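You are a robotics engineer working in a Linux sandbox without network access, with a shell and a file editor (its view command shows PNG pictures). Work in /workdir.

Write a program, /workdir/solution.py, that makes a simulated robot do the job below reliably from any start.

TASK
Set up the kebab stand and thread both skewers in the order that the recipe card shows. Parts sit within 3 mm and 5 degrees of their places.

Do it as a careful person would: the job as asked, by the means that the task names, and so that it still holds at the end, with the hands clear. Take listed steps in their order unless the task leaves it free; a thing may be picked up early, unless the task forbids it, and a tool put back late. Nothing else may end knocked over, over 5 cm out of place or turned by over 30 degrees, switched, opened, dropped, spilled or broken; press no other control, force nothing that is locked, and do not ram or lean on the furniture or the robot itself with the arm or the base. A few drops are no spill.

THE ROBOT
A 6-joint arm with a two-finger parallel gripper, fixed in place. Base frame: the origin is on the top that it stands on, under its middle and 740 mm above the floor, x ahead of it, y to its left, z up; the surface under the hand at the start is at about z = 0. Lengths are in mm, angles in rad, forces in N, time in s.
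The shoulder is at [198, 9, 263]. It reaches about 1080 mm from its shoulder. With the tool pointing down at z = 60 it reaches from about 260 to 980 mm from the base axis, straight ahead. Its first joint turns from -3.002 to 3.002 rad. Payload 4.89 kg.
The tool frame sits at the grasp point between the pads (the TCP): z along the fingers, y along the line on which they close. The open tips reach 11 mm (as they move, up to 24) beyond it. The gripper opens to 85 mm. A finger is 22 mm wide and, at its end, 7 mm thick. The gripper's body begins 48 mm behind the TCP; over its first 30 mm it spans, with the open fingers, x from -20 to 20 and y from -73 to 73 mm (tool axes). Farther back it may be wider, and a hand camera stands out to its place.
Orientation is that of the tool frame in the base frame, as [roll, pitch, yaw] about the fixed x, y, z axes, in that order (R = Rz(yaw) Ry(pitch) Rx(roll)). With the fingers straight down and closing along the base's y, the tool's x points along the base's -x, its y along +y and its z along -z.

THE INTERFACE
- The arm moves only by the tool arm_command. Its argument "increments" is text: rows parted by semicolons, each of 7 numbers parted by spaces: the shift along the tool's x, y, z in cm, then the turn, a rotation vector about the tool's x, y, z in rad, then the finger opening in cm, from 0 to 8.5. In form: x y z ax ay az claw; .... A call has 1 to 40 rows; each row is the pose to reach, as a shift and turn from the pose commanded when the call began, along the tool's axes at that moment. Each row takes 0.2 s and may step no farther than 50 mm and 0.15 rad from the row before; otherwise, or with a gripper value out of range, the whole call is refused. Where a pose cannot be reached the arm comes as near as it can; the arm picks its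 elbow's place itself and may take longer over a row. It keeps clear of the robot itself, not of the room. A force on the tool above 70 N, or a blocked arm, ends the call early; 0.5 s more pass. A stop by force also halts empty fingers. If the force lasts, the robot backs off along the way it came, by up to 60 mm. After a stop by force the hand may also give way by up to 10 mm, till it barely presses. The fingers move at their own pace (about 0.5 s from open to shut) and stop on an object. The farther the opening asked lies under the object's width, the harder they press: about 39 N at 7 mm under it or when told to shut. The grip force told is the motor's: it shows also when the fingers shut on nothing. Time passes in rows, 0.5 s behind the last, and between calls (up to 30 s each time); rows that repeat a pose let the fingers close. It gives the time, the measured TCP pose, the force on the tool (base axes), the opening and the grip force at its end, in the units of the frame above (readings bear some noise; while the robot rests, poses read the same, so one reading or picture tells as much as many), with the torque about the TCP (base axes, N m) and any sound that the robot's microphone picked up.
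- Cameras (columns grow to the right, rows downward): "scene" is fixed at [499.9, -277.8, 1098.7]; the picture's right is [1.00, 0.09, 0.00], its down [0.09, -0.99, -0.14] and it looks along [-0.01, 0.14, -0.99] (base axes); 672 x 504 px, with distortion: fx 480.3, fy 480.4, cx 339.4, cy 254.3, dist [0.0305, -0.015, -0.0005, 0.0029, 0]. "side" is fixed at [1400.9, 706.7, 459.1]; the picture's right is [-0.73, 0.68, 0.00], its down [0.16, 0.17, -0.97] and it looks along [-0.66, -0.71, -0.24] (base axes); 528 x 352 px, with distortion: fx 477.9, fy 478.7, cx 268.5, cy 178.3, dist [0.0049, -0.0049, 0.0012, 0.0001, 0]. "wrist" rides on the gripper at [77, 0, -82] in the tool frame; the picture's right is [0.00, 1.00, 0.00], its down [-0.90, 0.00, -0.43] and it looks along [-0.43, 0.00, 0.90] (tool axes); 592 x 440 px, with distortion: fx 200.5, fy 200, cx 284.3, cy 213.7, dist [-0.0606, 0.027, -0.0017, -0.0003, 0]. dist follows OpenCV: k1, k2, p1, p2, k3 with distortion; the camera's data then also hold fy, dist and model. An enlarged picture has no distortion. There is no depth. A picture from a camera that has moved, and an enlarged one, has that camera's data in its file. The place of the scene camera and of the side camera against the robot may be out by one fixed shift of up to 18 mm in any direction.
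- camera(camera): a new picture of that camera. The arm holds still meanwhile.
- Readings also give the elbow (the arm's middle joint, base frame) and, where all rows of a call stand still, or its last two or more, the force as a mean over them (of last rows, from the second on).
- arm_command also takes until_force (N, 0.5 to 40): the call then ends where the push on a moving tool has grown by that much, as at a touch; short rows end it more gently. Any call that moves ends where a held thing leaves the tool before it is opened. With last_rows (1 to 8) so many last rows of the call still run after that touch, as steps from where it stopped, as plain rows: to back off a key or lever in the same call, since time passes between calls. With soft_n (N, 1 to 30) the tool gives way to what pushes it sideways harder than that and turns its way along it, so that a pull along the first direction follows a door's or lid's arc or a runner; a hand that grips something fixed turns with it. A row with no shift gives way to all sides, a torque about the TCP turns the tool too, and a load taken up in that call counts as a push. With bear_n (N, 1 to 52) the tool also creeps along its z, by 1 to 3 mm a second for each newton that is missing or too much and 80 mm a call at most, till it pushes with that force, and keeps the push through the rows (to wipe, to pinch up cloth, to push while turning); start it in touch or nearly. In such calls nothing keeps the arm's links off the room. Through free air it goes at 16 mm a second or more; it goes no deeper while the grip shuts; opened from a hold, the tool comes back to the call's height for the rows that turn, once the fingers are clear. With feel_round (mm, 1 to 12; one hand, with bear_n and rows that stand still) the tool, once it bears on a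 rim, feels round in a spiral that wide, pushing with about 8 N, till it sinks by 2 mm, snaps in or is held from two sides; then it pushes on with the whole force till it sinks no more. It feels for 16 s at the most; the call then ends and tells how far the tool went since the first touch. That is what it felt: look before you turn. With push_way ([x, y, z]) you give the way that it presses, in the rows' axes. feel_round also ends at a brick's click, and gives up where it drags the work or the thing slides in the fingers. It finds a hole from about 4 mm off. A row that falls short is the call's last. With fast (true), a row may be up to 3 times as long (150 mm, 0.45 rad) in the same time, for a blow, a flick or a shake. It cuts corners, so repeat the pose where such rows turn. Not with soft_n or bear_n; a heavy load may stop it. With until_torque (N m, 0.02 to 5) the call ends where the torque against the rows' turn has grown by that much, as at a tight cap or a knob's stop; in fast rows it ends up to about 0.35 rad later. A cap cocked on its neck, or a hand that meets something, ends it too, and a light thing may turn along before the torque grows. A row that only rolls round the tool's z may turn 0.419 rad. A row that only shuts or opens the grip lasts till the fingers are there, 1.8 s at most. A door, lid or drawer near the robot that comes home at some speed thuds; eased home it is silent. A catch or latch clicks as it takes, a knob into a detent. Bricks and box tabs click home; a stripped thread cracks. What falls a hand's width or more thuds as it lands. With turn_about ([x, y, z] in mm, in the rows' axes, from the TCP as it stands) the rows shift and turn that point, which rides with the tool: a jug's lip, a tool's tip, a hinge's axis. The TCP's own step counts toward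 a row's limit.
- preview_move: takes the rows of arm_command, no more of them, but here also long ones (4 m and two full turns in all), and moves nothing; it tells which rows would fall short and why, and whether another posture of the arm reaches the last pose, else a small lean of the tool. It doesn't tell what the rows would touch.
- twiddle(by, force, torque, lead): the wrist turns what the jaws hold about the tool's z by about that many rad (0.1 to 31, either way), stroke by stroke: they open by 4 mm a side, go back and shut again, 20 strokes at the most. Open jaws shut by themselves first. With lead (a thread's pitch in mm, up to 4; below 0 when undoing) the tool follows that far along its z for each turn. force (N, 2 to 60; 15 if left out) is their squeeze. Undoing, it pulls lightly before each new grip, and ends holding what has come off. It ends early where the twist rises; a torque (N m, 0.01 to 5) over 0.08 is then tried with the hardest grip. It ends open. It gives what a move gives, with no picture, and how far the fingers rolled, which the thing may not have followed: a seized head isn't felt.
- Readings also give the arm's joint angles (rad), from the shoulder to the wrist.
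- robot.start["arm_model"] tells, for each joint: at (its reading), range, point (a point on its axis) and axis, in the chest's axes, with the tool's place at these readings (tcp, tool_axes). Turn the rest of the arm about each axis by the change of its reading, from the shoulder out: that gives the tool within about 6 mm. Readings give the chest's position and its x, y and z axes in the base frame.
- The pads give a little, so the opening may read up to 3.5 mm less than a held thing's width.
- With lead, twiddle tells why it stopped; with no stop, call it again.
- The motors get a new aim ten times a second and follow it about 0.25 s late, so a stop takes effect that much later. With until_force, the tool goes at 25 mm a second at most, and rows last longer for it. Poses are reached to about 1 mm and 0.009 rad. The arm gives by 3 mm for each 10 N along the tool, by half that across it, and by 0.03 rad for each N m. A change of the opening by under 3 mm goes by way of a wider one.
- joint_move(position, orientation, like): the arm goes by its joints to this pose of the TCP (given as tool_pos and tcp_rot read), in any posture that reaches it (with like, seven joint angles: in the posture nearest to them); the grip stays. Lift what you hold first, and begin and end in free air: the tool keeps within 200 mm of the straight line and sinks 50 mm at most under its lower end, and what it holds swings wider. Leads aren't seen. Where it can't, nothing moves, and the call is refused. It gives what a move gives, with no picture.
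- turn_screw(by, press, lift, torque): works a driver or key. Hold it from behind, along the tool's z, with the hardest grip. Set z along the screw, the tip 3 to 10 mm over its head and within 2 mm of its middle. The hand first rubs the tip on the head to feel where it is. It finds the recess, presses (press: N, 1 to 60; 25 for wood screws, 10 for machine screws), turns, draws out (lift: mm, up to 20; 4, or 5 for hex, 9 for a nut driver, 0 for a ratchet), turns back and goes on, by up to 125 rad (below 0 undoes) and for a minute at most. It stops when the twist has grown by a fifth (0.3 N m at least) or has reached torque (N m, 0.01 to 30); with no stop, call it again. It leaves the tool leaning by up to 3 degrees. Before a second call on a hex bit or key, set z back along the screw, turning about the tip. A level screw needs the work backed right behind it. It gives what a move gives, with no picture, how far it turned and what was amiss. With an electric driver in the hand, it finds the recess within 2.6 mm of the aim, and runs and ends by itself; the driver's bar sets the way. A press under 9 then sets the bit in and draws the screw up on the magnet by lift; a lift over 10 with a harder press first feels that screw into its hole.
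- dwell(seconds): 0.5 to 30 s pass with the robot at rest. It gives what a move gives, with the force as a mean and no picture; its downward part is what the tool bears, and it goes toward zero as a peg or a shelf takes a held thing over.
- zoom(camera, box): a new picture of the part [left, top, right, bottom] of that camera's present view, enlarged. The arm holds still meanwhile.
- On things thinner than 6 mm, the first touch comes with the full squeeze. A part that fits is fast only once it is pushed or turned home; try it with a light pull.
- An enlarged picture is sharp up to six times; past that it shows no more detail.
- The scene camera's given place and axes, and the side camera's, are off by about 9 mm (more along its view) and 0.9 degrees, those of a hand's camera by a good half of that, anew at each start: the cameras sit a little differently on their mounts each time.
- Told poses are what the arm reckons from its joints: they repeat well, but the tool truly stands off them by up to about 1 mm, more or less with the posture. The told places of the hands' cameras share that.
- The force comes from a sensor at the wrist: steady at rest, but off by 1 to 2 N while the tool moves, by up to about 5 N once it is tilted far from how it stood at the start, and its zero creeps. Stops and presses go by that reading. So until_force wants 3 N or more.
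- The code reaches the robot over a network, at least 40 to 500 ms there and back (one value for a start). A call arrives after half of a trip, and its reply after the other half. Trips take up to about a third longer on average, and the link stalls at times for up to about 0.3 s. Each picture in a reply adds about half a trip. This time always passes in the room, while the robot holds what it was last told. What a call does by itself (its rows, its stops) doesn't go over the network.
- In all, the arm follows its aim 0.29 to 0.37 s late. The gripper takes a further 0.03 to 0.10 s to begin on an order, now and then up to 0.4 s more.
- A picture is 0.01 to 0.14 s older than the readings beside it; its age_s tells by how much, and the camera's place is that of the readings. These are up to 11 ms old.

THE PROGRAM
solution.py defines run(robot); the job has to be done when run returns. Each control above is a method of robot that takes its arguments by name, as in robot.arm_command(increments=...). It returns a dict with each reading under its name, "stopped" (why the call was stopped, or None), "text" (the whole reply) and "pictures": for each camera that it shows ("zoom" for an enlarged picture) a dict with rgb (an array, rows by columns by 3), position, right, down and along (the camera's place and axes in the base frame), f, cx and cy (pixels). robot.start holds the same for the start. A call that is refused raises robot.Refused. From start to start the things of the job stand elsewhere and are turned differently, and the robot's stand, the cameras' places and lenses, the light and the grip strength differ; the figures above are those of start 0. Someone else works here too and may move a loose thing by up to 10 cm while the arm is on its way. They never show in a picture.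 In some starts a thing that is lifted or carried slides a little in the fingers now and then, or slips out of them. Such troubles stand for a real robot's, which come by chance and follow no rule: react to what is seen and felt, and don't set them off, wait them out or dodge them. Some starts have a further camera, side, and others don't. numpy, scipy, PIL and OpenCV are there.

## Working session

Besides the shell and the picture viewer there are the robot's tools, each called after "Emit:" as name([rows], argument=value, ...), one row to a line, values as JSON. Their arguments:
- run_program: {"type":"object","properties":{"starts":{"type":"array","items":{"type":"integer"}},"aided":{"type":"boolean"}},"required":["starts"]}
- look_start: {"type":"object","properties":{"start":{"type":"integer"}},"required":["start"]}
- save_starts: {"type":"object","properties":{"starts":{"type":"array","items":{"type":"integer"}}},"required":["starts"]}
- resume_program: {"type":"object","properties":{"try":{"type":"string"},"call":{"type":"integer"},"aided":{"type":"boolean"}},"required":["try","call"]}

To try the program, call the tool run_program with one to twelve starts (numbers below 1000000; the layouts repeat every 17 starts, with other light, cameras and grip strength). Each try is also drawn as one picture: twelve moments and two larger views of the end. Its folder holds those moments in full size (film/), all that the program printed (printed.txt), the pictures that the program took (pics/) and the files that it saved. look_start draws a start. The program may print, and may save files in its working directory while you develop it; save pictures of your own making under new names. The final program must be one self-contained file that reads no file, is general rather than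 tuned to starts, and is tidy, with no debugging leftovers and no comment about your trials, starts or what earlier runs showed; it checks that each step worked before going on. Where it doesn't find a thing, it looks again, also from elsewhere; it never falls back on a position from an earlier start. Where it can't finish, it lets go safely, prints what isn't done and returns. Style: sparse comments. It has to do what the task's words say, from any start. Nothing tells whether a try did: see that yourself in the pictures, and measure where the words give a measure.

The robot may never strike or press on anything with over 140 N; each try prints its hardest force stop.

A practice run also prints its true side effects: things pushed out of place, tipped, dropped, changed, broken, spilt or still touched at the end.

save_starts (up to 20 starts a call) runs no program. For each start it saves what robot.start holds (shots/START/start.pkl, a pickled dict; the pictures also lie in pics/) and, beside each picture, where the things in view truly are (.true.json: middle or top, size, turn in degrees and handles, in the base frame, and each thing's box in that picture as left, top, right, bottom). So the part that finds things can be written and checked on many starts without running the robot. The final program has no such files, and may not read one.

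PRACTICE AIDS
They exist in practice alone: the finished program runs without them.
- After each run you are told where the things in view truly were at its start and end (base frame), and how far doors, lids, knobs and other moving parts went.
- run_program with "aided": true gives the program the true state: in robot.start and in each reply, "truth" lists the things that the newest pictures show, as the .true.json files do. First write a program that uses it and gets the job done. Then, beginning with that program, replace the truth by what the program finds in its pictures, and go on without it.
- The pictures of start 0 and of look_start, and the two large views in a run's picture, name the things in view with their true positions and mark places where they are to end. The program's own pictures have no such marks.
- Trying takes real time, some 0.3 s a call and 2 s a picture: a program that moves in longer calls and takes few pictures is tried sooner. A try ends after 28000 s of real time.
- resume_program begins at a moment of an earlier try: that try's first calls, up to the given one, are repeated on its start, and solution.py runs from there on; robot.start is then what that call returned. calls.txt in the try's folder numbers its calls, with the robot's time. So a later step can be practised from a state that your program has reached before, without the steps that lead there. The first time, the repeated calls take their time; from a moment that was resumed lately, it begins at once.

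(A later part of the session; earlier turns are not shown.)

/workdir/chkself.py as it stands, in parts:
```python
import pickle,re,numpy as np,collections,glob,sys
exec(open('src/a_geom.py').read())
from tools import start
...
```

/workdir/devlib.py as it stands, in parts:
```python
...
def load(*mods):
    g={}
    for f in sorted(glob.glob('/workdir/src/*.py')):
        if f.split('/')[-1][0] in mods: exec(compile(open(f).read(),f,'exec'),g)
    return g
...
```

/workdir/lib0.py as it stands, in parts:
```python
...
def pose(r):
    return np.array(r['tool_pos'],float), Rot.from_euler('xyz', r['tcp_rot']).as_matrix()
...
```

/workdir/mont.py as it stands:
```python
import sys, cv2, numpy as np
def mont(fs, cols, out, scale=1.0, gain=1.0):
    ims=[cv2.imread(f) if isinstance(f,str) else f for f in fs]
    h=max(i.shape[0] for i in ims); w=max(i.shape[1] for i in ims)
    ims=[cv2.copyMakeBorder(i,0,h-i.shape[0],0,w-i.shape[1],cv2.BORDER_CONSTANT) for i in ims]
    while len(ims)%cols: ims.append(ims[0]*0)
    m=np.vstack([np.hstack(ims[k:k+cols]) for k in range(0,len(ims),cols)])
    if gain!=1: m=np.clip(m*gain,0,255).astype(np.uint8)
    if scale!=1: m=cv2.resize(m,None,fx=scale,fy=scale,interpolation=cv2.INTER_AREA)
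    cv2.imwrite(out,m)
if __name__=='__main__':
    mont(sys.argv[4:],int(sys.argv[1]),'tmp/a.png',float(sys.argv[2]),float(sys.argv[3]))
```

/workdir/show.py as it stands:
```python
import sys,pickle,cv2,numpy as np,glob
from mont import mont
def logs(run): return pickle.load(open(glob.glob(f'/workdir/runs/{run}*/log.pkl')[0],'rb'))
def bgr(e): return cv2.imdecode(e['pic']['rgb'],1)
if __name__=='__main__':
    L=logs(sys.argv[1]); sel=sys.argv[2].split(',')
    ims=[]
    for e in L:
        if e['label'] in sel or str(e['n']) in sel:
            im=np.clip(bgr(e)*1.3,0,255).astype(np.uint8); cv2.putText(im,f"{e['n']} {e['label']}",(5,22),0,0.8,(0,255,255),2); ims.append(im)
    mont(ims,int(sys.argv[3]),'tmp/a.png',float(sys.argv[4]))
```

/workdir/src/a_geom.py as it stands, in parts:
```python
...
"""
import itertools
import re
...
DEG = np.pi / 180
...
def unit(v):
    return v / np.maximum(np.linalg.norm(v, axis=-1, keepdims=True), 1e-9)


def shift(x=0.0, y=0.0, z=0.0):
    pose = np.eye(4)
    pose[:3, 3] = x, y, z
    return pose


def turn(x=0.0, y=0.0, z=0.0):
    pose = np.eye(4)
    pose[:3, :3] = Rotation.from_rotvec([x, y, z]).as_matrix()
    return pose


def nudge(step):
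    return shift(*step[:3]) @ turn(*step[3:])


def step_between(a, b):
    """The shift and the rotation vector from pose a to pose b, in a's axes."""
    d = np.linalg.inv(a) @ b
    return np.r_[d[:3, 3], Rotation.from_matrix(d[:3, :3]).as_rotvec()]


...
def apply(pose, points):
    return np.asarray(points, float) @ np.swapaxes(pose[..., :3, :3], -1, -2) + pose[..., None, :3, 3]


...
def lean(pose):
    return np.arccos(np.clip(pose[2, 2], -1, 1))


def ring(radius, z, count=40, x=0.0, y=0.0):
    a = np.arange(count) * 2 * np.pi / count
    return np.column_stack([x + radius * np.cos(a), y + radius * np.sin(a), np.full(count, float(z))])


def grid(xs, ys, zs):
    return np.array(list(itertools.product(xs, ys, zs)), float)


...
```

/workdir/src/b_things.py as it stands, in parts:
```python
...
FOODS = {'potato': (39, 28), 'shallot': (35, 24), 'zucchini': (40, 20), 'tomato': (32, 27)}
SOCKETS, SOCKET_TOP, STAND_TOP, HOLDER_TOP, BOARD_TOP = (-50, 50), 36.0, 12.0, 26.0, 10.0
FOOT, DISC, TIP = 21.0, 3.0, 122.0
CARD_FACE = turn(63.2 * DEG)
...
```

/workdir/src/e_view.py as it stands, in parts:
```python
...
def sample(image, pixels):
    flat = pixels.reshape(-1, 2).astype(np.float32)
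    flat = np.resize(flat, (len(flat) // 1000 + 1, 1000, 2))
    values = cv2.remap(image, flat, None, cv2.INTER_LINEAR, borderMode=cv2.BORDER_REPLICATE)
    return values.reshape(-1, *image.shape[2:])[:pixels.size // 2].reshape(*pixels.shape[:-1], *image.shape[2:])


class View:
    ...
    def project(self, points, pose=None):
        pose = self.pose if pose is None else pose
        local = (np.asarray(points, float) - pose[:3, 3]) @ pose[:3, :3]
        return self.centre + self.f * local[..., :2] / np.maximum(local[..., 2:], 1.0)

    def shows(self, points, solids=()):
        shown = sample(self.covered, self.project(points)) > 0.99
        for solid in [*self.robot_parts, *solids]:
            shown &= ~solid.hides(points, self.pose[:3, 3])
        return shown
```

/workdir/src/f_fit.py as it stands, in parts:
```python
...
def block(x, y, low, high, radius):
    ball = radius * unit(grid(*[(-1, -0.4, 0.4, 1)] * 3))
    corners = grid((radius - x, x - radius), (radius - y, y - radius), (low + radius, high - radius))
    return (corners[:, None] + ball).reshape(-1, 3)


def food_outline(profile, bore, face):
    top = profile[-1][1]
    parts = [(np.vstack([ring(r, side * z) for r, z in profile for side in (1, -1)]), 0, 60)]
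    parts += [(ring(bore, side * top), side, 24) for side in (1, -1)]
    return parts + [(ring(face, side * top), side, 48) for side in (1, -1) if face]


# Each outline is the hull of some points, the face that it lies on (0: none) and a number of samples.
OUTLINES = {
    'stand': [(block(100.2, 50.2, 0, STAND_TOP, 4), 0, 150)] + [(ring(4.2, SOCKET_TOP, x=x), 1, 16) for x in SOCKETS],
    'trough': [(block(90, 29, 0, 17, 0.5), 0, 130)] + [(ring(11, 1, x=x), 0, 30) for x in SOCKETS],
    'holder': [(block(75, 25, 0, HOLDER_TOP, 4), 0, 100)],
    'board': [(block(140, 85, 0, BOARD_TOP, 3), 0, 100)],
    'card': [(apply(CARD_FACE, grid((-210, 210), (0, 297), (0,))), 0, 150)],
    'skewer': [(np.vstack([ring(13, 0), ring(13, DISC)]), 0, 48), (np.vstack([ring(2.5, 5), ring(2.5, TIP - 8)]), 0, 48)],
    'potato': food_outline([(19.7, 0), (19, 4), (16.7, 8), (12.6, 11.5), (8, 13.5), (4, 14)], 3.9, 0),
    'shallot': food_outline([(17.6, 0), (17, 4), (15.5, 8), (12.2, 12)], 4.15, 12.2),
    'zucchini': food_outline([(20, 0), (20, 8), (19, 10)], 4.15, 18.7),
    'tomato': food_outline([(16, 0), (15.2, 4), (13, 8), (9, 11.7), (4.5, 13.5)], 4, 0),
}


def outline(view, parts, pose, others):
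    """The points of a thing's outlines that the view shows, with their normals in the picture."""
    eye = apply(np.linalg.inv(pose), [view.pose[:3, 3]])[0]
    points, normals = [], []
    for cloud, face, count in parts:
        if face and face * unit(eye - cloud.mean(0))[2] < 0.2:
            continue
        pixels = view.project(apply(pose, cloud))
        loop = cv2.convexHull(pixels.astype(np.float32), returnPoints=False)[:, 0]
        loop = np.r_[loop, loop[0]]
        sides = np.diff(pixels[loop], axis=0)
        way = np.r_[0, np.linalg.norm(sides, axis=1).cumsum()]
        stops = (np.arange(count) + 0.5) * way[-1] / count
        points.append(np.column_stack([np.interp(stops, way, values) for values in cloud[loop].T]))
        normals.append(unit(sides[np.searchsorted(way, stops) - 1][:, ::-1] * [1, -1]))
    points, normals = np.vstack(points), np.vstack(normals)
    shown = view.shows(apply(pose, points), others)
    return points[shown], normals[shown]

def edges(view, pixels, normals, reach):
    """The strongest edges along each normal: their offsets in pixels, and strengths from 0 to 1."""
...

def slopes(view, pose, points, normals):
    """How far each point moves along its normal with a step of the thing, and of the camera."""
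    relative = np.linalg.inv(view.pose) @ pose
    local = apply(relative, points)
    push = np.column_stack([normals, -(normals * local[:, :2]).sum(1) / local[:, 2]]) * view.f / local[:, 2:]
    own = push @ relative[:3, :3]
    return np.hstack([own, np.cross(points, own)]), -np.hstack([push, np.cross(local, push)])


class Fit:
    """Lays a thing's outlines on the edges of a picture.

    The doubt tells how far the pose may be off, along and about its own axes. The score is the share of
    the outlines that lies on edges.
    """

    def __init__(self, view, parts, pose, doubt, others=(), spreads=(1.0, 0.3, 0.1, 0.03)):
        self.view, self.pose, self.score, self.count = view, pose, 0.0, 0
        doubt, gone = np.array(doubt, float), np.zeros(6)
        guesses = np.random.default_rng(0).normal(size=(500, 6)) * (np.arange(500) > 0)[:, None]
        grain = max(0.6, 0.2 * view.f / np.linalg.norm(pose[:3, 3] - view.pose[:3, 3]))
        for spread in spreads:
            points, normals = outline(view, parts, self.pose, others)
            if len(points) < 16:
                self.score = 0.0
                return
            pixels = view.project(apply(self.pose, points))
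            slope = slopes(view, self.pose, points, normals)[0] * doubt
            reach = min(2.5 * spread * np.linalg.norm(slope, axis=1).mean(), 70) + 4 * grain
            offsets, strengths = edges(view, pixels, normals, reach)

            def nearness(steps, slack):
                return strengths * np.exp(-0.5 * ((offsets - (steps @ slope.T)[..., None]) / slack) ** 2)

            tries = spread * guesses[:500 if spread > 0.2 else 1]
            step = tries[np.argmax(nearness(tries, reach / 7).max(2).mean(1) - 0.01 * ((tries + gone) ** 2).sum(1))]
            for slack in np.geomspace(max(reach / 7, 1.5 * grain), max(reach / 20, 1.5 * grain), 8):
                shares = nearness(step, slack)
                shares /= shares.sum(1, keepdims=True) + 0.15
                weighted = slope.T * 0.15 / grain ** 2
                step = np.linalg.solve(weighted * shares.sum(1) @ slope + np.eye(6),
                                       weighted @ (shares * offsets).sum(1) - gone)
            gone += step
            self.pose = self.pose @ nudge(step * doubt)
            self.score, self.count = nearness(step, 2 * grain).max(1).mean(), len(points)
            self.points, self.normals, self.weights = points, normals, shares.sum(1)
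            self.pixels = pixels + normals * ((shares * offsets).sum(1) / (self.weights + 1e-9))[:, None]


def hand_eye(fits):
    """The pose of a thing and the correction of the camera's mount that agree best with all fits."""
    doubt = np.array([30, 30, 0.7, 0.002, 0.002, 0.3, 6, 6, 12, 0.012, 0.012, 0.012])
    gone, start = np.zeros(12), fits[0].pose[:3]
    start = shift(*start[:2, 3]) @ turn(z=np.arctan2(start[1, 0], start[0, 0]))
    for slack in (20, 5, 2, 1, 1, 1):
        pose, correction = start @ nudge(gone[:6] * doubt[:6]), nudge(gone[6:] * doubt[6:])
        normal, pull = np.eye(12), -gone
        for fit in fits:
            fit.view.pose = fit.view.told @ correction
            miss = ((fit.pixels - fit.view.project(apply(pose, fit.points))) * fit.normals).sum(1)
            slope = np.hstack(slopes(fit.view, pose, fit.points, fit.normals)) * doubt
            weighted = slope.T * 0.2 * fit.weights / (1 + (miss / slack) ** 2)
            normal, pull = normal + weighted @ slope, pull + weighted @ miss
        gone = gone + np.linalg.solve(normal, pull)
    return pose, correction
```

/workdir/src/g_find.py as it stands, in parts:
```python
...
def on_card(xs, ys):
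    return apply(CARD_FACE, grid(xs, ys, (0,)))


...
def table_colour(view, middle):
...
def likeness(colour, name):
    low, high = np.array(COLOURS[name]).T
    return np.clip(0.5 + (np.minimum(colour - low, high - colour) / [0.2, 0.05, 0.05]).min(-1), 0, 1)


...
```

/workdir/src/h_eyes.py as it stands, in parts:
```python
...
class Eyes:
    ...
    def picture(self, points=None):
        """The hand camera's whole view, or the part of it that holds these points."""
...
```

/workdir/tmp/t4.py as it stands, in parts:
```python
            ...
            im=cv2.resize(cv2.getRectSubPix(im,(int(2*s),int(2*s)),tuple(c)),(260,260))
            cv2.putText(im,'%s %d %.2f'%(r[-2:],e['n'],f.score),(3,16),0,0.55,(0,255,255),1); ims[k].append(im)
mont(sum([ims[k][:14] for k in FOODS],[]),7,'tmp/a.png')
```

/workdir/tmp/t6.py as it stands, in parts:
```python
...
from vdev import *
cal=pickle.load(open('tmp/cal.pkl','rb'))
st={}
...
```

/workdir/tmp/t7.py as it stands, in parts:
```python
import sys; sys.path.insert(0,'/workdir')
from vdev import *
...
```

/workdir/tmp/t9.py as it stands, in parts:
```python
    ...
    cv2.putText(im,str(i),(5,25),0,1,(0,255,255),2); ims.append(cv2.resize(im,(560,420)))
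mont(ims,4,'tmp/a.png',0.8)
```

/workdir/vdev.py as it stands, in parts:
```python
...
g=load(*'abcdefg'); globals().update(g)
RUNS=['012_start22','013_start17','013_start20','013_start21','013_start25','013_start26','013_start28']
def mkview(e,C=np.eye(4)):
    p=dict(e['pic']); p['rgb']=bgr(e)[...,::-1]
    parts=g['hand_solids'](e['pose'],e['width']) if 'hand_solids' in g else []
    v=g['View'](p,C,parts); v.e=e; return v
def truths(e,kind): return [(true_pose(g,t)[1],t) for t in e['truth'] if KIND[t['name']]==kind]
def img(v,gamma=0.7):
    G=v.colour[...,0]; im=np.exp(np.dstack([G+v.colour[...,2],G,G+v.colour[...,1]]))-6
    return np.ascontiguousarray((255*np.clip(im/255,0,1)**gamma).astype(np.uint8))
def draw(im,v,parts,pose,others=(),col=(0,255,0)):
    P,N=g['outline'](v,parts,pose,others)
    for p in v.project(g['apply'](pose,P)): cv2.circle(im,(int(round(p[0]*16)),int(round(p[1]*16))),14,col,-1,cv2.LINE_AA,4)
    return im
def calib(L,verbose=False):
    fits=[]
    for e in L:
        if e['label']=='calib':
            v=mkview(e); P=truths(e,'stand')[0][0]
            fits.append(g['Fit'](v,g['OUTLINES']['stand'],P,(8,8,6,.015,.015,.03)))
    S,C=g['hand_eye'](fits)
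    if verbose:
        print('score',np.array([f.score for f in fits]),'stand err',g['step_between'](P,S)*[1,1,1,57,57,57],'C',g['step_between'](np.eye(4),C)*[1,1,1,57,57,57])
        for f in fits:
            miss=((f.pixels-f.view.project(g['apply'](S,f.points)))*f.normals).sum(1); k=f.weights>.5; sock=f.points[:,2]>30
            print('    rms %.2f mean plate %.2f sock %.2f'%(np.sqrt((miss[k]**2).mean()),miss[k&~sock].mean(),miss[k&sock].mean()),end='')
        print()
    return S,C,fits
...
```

```bash
cd /workdir && python - <<'E'
s=open('src/f_fit.py').read()
a=s.index("class Fit:"); b=s.index("def hand_eye")
s=s[:a]+'''class Fit:
    """Lays a thing's outlines on the edges of a picture.

    The doubt tells how far the pose may be off, along and about the axes of the pivot. The score is the
    share of the outlines that lies on edges.
    """

    def __init__(self, view, kind, pose, doubt, others=(), pivot=None):
        self.view, self.pose, self.score, self.count = view, pose, 0.0, 0
        pivot = pose if pivot is None else pivot
        local, doubt, gone = np.linalg.inv(pivot) @ pose, np.array(doubt, float), np.zeros(6)
        guesses = np.random.default_rng(0).normal(size=(400, 6)) * (np.arange(400) > 0)[:, None]
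        grain = max(0.6, 0.2 * view.f / np.linalg.norm(pose[:3, 3] - view.pose[:3, 3]))
        for spread in (1.0, 0.3, 0.1, 0.03):
            points, normals = outline(view, OUTLINES[kind], self.pose, others)
            if len(points) < 16:
                self.score = 0.0
                return
            pixels = view.project(apply(self.pose, points))
            slope = slopes(view, pivot, apply(local, points), normals)[0] * doubt
            reach = min(2.5 * spread * np.linalg.norm(slope, axis=1).mean(), 70) + 4 * grain
            offsets, strengths = edges(view, pixels, normals, reach)

            def nearness(steps, slack):
                return strengths * np.exp(-0.5 * ((offsets - (steps @ slope.T)[..., None]) / slack) ** 2)

            tries = spread * guesses[:len(guesses) if spread > 0.2 else 1]
            step = tries[np.argmax(nearness(tries, reach / 7).max(2).mean(1) - 0.01 * ((tries + gone) ** 2).sum(1))]
            for slack in np.geomspace(max(reach / 7, 1.5 * grain), max(reach / 20, 1.5 * grain), 8):
                shares = nearness(step, slack)
                shares /= shares.sum(1, keepdims=True) + 0.15
                weighted = slope.T * 0.15 / grain ** 2
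                step = np.linalg.solve(weighted * shares.sum(1) @ slope + np.eye(6),
                                       weighted @ (shares * offsets).sum(1) - gone)
            gone += step
            pivot = pivot @ nudge(step * doubt)
            self.pose = pivot @ local
            self.score, self.count = nearness(step, 2 * grain).max(1).mean(), len(points)
            self.points, self.normals, self.weights = points, normals, shares.sum(1)
            self.pixels = pixels + normals * ((shares * offsets).sum(1) / (self.weights + 1e-9))[:, None]


'''+s[b:]
open('src/f_fit.py','w').write(s)
E
sed -i "s/g\['OUTLINES'\]\['stand'\],P/'stand',P/" vdev.py
cat > tmp/t10.py <<'E'
import sys; sys.path.insert(0,'/workdir')
from vdev import *
cal=pickle.load(open('tmp/cal.pkl','rb')); ims=[]
for r in RUNS[:6]:
    L=logs(r); S,C=cal[r]; e=[e for e in L if e['label']=='card'][0]; v=mkview(e,C); P=truths(e,'card')[0][0]
    f=Fit(v,'card',P,(12,12,3,.02,.005,.05)); print(r,f.score,f.count,step_between(P,f.pose)*[1,1,1,57,57,57])
    X,Y=np.meshgrid(np.arange(-220,220,.7),np.arange(310,-10,-.7))
    px=v.project(apply(f.pose@CARD_FACE,np.dstack([X,Y,0*X]).reshape(-1,3))).reshape(*X.shape,2).astype(np.float32)
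    im=cv2.remap(img(v,.8),px,None,cv2.INTER_LINEAR)
    if not ims:
        for x in range(-200,201,50): cv2.putText(im,str(x),(int((x+220)/.7),450),0,.4,(255,0,0),1); im[440:,int((x+220)/.7)]=(255,0,0)
        for y in range(0,301,25): cv2.putText(im,str(y),(0,int((310-y)/.7)),0,.4,(255,0,0),1); im[int((310-y)/.7),::4]=(255,0,0)
    ims.append(im)
mont(ims,3,'tmp/a.png')
E
python tmp/t10.py
```

```text
012_start22 0.8582032284435608 150 [-3.47 -3.54  9.2  -4.13  0.4   0.12]
013_start17 0.8077393052791361 143 [-0.48 -2.66  9.94 -4.01  0.03 -0.4 ]
013_start20 0.6476070146903911 146 [ 0.91 -0.35  1.71 -2.36  0.13  0.17]
013_start21 0.7632898679315611 143 [ 1.74 -2.39 10.96 -4.2  -0.12 -0.37]
013_start25 0.780290950247036 144 [ 0.64 -1.73 10.78 -4.05  0.11 -0.41]
013_start26 0.8728486911279612 150 [-0.68 -2.39  9.63 -4.02  0.11  0.53]
```

View /workdir/tmp/a.png

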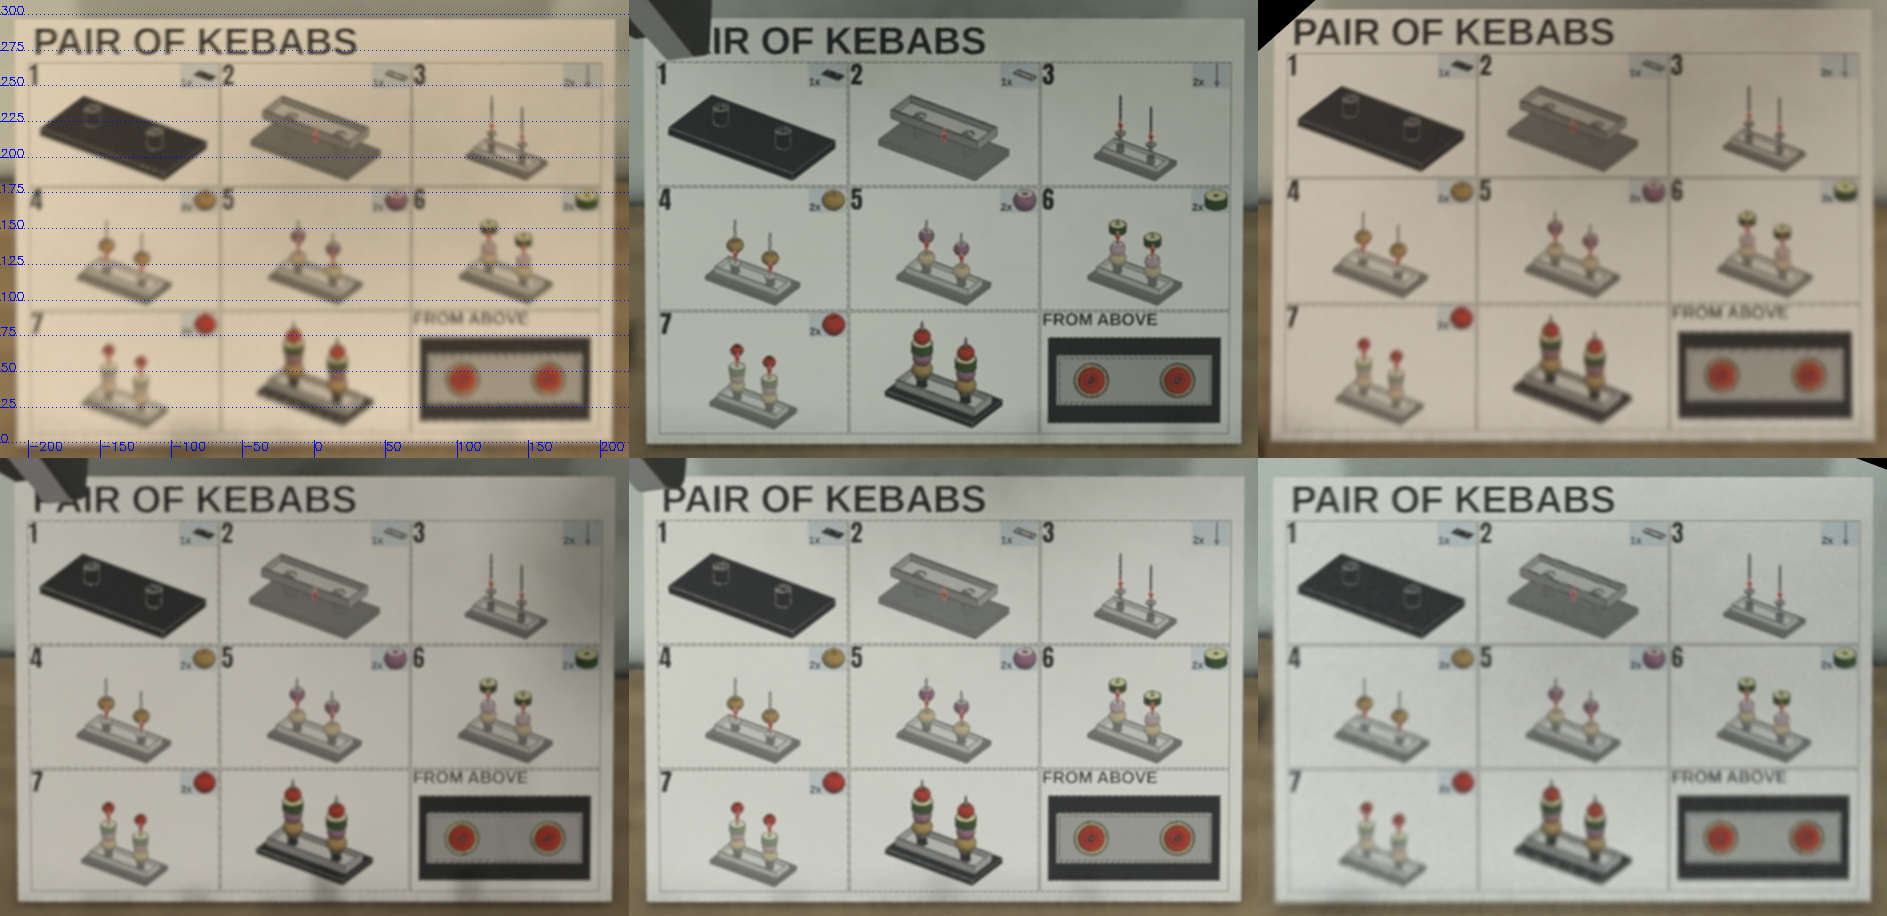

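```bash
cd /workdir && sed -i 's/^CARD_FACE = .*/CARD_FACE = shift(0, -2, 9) @ turn(60 * DEG)/' src/b_things.py && cat >> tmp/t10.py <<'E'
for r in RUNS:
    L=logs(r); S,C=cal[r]; e=[e for e in L if e['label']=='card'][0]; v=mkview(e,C); P=truths(e,'card')[0][0] if truths(e,'card') else [t[1] for t in e['things'] if t[0]=='card'][0]
    f=Fit(v,'card',P,(12,12,1,.01,.002,.05)); wood=table_colour(mkview(L[0],C),np.mean([t['centre'] for t in L[0]['truth']],0)*[1,1,0])
    M=np.array([[likeness(sample(v.colour,v.project(apply(f.pose,on_card(np.arange(-12,13)-76+133.3*(k%3),np.arange(-12,13)+257-86.7*(k//3)))))-wood,kind).sum() for k in range(9)] for kind in FOODS])
    print(r,round(f.score,2),wood); print(M.astype(int))
E
python tmp/t10.py
```

```text
012_start22 0.8621231045924136 150 [-3.53 -1.97  0.36 -1.07  0.4   0.1 ]
013_start17 0.8206993192897836 143 [-0.44 -1.07  1.25 -1.    0.05 -0.38]
013_start20 0.8611976333411858 145 [ 1.38 -0.87  1.87 -1.02  0.02  0.14]
013_start21 0.7791916936649826 143 [ 1.77 -0.87  2.31 -1.19 -0.1  -0.35]
013_start25 0.7953712224690554 144 [ 0.68 -0.18  2.12 -1.06  0.13 -0.39]
013_start26 0.8788644376705887 150 [-0.71 -0.84  0.83 -0.98  0.13  0.52]
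012_start22 0.84 [ 4.57  0.25 -0.44]
[[  0   0   0  85   0   0   0   0   0]
 [  0   0   0   2 186   0 157   0   6]
 [  0   0   0   0   0 156   0   0   0]
 [  0   0   0   0   0   0 132   0   0]]
013_start17 0.81 [ 4.49  0.12 -0.33]
[[  0   0   0 117   0   0   0   0   0]
 [  0   0   0   0 203   0 106   0   0]
 [  0   0   0   1   0 181   0   0   0]
 [  0   0   0   0   0   0 169   0   0]]
013_start20 0.85 [ 4.53  0.22 -0.38]
[[  0   0   0  91   0   0   0   0   0]
 [  0   1   0   1 198   0 144   0   3]
 [  0   0   0   0   0 155   0   0   0]
 [  0   0   0   0   0   0 140   0   0]]
013_start21 0.76 [ 4.41  0.17 -0.34]
[[  0   0   0 102   0   0   0   0   0]
 [  0   0   0   4 190   0 110   0   0]
 [  0   0   0   0   0 168   0   0   0]
 [  0   0   0   0   0   0 156   0   0]]
013_start25 0.78 [ 4.65  0.14 -0.31]
[[  0   0   0 109   0   0   0   0   0]
 [  0   0   0   1 194   0 109   0   0]
 [  0   0   0   0   0 169   0   0   0]
 [  0   0   0   0   0   0 160   0   0]]
013_start26 0.87 [ 4.6   0.12 -0.3 ]
[[  0   0   0  86   0   0   0   0   0]
 [  0   0   0   3 197   0 167   0   0]
 [  0   0   0   0   0 163   0   0   0]
 [  0   0   0   0   0   0 141   0   0]]
013_start28 0.87 [ 4.42  0.2  -0.35]
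[[  0   0   0 107   0   0   0   0   0]
 [  0   0   0   2 206   0 159   0   2]
 [  0   0   0   0   0 176   0   0   0]
 [  0   0   0   0   0   0 164   0   0]]
```

```bash
cd /workdir && sed -i 's/^CARD_FACE = .*/CARD_FACE = shift(0, -3, 10.5) @ turn(59 * DEG)/' src/b_things.py && python - <<'E'
s=open('src/f_fit.py').read()
a=s.index("def food_outline"); b=s.index("def slopes")
s=s[:a]+'''def food_outline(profile, bore, face):
    top = profile[-1][1]
    parts = [Outline(np.vstack([ring(r, side * z) for r, z in profile for side in (1, -1)]), 60)]
    parts += [Outline(ring(bore, side * top), 24, side, True) for side in (1, -1)]
    return parts + [Outline(ring(face, side * top), 48, side) for side in (1, -1) if face]


# The hull of some points; it may lie on the upper or lower face, and may be the rim of a dark hole.
Outline = collections.namedtuple('Outline', 'points samples face hole', defaults=(0, False))
OUTLINES = {
    'stand': [Outline(block(100.2, 50.2, 0, STAND_TOP, 4), 150)] + [Outline(ring(4.2, SOCKET_TOP, x=x), 16, 1, True) for x in SOCKETS],
    'trough': [Outline(block(90, 29, 0, 17, 0.5), 130)] + [Outline(ring(11, 1, x=x), 30) for x in SOCKETS],
    'holder': [Outline(block(75, 25, 0, HOLDER_TOP, 4), 100)],
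    'board': [Outline(block(140, 85, 0, BOARD_TOP, 3), 100)],
    'card': [Outline(apply(CARD_FACE, grid((-210, 210), (0, 297), (0,))), 150)],
    'skewer': [Outline(np.vstack([ring(13, 0), ring(13, DISC)]), 48), Outline(np.vstack([ring(2.5, 5), ring(2.5, TIP - 8)]), 48)],
    'potato': food_outline([(19.7, 0), (19, 4), (16.7, 8), (12.6, 11.5), (8, 13.5), (4, 14)], 3.9, 0),
    'shallot': food_outline([(17.6, 0), (17, 4), (15.5, 8), (12.2, 12)], 4.15, 12.2),
    'zucchini': food_outline([(20, 0), (20, 8), (19, 10)], 4.15, 18.7),
    'tomato': food_outline([(16, 0), (15.2, 4), (13, 8), (9, 11.7), (4.5, 13.5)], 4, 0),
}


def outline(view, kind, pose, others):
    """The points of a thing's outlines that the view shows, their normals in the picture, and which ring a hole."""
    eye = apply(np.linalg.inv(pose), [view.pose[:3, 3]])[0]
    points, normals, holes = [], [], []
    for cloud, count, face, hole in OUTLINES[kind]:
        if face and face * unit(eye - cloud.mean(0))[2] < 0.2:
            continue
        pixels = view.project(apply(pose, cloud))
        loop = cv2.convexHull(pixels.astype(np.float32), returnPoints=False)[:, 0]
        loop = np.r_[loop, loop[0]]
        sides = np.diff(pixels[loop], axis=0)
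        way = np.r_[0, np.linalg.norm(sides, axis=1).cumsum()]
        stops = (np.arange(count) + 0.5) * way[-1] / count
        points.append(np.column_stack([np.interp(stops, way, values) for values in cloud[loop].T]))
        normals.append(unit(sides[np.searchsorted(way, stops) - 1][:, ::-1] * [1, -1]))
        holes += [hole] * count
    shown = view.shows(apply(pose, np.vstack(points)), others)
    return np.vstack(points)[shown], np.vstack(normals)[shown], np.array(holes)[shown]


def edges(view, pixels, normals, holes, reach):
    """The strongest edges along each normal: their offsets in pixels, and strengths from 0 to 1."""
    steps = np.arange(-int(reach) - 3, int(reach) + 4)
    along = pixels[:, None] + steps[:, None] * normals[:, None]
    across = np.array([-2, 0, 2])[:, None, None, None] * (normals[:, None, ::-1] * [1, -1])
    change = ndimage.gaussian_filter1d(sample(view.colour, along + across).mean(0), 0.9, axis=1, order=1)
    size = np.linalg.norm(change * [1, 2.5, 2.5], axis=2) * ((change[..., 0] > 0) | ~holes[:, None])
    before, here, after = size[:, 1:-3], size[:, 2:-2], size[:, 3:-1]
    offsets = steps[2:-2] + 0.5 * np.clip((after - before) / np.maximum(2 * here - before - after, 1e-6), -1, 1)
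    peaks = here * ((here >= before) & (here > after))
    best = np.argsort(-peaks, axis=1)[:, :6]
    peaks = np.take_along_axis(peaks, best, 1) ** 2
    return np.take_along_axis(offsets, best, 1), peaks / (peaks + 0.04 ** 2) * (peaks / (peaks[:, :1] + 1e-9)) ** 0.15


'''+s[b:]
s=s.replace("points, normals = outline(view, OUTLINES[kind], self.pose, others)","points, normals, holes = outline(view, kind, self.pose, others)").replace("edges(view, pixels, normals, reach)\n\n            def","edges(view, pixels, normals, holes, reach)\n\n            def")
s=s.replace("self.view, self.pose, self.score, self.count = view, pose, 0.0, 0","self.view, self.pose, self.score, self.count = view, pose, 0.0, 0")
s=s.replace('''def hand_eye(fits):''','''def fit_piece(view, kind, pose, doubt, others, pivot):
    """Fits a piece of food whose axis may point anywhere; the pivot is at its middle."""
    first = Fit(view, kind, pose, np.r_[doubt, 0.1, 0.1, 0.1], others, pivot)
    pivot = shift(*(first.pose - pose)[:3, 3]) @ pivot
    tilts = [turn(z=side * DEG) @ turn(tilt * DEG) for tilt, step in ((22, 60), (45, 36), (68, 30), (90, 30))
             for side in range(0, 180 if tilt == 90 else 360, step)]
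    fits = [first] + [Fit(view, kind, shift(*first.pose[:3, 3]) @ shift(*-pose[:3, 3]) @ pose @ tilt,
                          np.r_[np.minimum(doubt, (2, 2, 5)), 0.15, 0.15, 0.15], others, pivot) for tilt in tilts]
    return max(fits, key=lambda fit: fit.evidence + 2 * (fit is first))


def hand_eye(fits):''')
s=s.replace('''            self.pixels = pixels + normals * ((shares * offsets).sum(1) / (self.weights + 1e-9))[:, None]
''','''            self.pixels = pixels + normals * ((shares * offsets).sum(1) / (self.weights + 1e-9))[:, None]

    @property
    def evidence(self):
        return (self.score - 0.2) * self.count
''')
open('src/f_fit.py','w').write(s)
s=open('src/a_geom.py').read().replace("import itertools","import collections\nimport itertools"); open('src/a_geom.py','w').write(s)
s=open('vdev.py').read().replace("P,N=g['outline'](v,parts,pose,others)","P,N,_=g['outline'](v,parts,pose,others)"); open('vdev.py','w').write(s)
E
cat > tmp/t11.py <<'E'
import sys; sys.path.insert(0,'/workdir')
from vdev import *
cal=pickle.load(open('tmp/cal.pkl','rb')); ims=[]; rng=np.random.default_rng(1); E={}
for r in RUNS:
    L=logs(r); S,C=cal[r]
    for e in L:
        if e['label'] in('hover','held') and e['target'][0] in FOODS:
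            k,P0=e['target']; P,t=min(truths(e,k),key=lambda a:np.linalg.norm(a[0][:3,3]-P0[:3,3]))
            v=mkview(e,C); t0=time.time()
            if e['label']=='hover':
                G=shift(*(P[:2,3]+rng.normal(size=2)*3),FOODS[k][1]/2+(10 if P[2,3]>FOODS[k][1]/2+7 else 0)); f=fit_piece(v,k,G,(6,6,4),(),G)
            else:
                G=e['pose']@shift(rng.normal()*2,0,rng.normal()*2)@e['hold']; piv=e['pose'].copy(); piv[:3,3]=G[:3,3]; f=fit_piece(v,k,G,(4,.7,4),(),piv)
            tl=min(lean(f.pose),np.pi-lean(f.pose))/DEG; tt=min(t['tilt'],180-t['tilt']); d=(f.pose-P)[:3,3]
            if e['label']=='held': d=d@e['pose'][:3,:3]
            bad=abs(tl-tt)>4 or np.linalg.norm(d)>3.5
            if not bad: E.setdefault((k,e['label']),[]).append(np.r_[d,tl-tt,f.score])
            if bad or tt>3:
                print(r,e['n'],e['label'],k,'tilt',round(tl),tt,d,'%.2f %.1fs'%(f.score,time.time()-t0),'BAD'*int(bad))
                im=draw(img(v),v,k,f.pose); c=v.project(f.pose[None,:3,3])[0]; s=30*v.f/np.linalg.norm(v.pose[:3,3]-P[:3,3])
                im=cv2.resize(cv2.getRectSubPix(im,(int(2*s),int(2*s)),tuple(c)),(240,240)); cv2.putText(im,'%s %d %.2f'%(r[-2:],e['n'],f.score),(3,16),0,0.55,(0,255,255),1); ims.append(im)
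for k,a in E.items(): a=np.array(a); print(k,len(a),'mean',a.mean(0),'sd',a.std(0),'min score %.2f'%a[:,4].min())
mont(ims,7,'tmp/a.png')
E
python tmp/t11.py
```

```text
012_start22 128 hover zucchini tilt 5 0 [ 2.26  1.72 -1.56] 0.79 0.6s BAD
012_start22 158 hover tomato tilt 18 0 [ 3.14  0.24 -4.23] 0.79 0.4s BAD
012_start22 165 held tomato tilt 47 2 [-2.35  1.67  2.83] 0.71 0.4s BAD
012_start22 173 hover tomato tilt 12 0 [-0.46  0.38  1.47] 0.86 0.4s BAD
012_start22 180 held tomato tilt 47 0 [0.09 2.5  3.89] 0.80 0.4s BAD
013_start17 80 hover potato tilt 11 18 [-0.64  1.54 -0.97] 0.74 0.4s BAD
013_start17 87 held potato tilt 21 25 [-1.67 -0.07 -1.44] 0.66 0.4s 
013_start17 207 hover tomato tilt 5 0 [ 0.23 -0.15 -2.25] 0.79 0.4s BAD
013_start17 214 held tomato tilt 23 0 [-1.1  -0.01  3.22] 0.74 0.4s BAD
013_start20 162 held tomato tilt 43 1 [-0.3   0.22  0.15] 0.77 0.6s BAD
013_start20 170 hover tomato tilt 6 0 [-1.66  0.07 -2.22] 0.80 0.5s BAD
013_start20 177 held tomato tilt 81 1 [-0.77 -0.35 -0.98] 0.76 0.6s BAD
013_start21 125 hover zucchini tilt 5 0 [ 0.31 -0.71 -1.07] 0.77 0.6s BAD
013_start21 153 hover zucchini tilt 19 19 [-0.97 -0.31  0.46] 0.88 0.5s 
013_start21 160 held zucchini tilt 21 21 [-0.14 -0.41  0.87] 0.89 0.6s 
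013_start21 173 hover zucchini tilt 78 78 [-1.01 -0.7  -0.09] 0.49 0.5s 
013_start21 186 hover zucchini tilt 75 74 [-0.85 -1.2   0.37] 0.49 0.6s 
013_start21 199 hover tomato tilt 9 0 [-0.5  -0.38 -1.09] 0.82 0.4s BAD
013_start21 206 held tomato tilt 57 0 [-0.38 -1.3  -1.64] 0.69 0.4s BAD
013_start21 214 hover tomato tilt 4 0 [-0.21 -1.91 -3.2 ] 0.76 0.4s BAD
013_start21 221 held tomato tilt 46 1 [-0.42  0.15 -1.12] 0.69 0.4s BAD
013_start25 196 held tomato tilt 37 0 [-1.04  0.98  0.65] 0.80 0.4s BAD
013_start26 89 held potato tilt 22 1 [-4.17  1.1   5.15] 0.70 0.4s BAD
013_start26 162 hover tomato tilt 6 0 [-1.26  0.69 -1.77] 0.79 0.4s BAD
013_start26 169 held tomato tilt 61 2 [-0.28 -0.03  3.4 ] 0.70 0.6s BAD
013_start26 184 held tomato tilt 68 0 [-0.94  0.29  3.38] 0.74 0.4s BAD
013_start28 91 held potato tilt 21 0 [-4.25 -0.46  4.12] 0.66 0.4s BAD
013_start28 106 held potato tilt 6 0 [-0.35  0.72 -0.88] 0.61 0.4s BAD
013_start28 173 hover zucchini tilt 30 30 [-0.61  0.34 -0.8 ] 0.90 0.6s 
013_start28 180 held zucchini tilt 40 39 [-1.14 -1.2   2.23] 0.89 0.7s 
013_start28 210 hover tomato tilt 47 48 [-0.38 -0.75 -2.64] 0.79 0.4s 
013_start28 217 held tomato tilt 72 48 [ 1.53 -0.65 -1.89] 0.80 0.4s BAD
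('potato', 'hover') 13 mean [-0.49  0.17  0.63  2.24  0.75] sd [1.12 1.12 0.63 0.88 0.03] min score 0.71
('potato', 'held') 11 mean [-0.52  0.15  0.3   1.05  0.72] sd [0.82 1.11 0.62 1.6  0.04] min score 0.66
('shallot', 'hover') 14 mean [-0.7   0.11  0.87  0.44  0.87] sd [0.77 0.94 0.93 0.21 0.03] min score 0.83
('shallot', 'held') 13 mean [-0.21  0.28  0.06  0.6   0.84] sd [0.65 1.03 0.68 0.49 0.02] min score 0.80
('zucchini', 'held') 12 mean [0.13 0.65 0.27 0.64 0.86] sd [0.77 1.12 1.05 0.53 0.03] min score 0.80
('zucchini', 'hover') 16 mean [-0.7   0.19  0.58  0.53  0.8 ] sd [0.68 0.88 0.6  0.33 0.12] min score 0.49
('tomato', 'hover') 5 mean [-0.61 -0.45 -1.1   1.91  0.81] sd [0.63 0.63 1.07 1.38 0.02] min score 0.79
('tomato', 'held') 1 mean [-0.15  1.21 -1.09  0.36  0.76] sd [0. 0. 0. 0. 0.] min score 0.76
```

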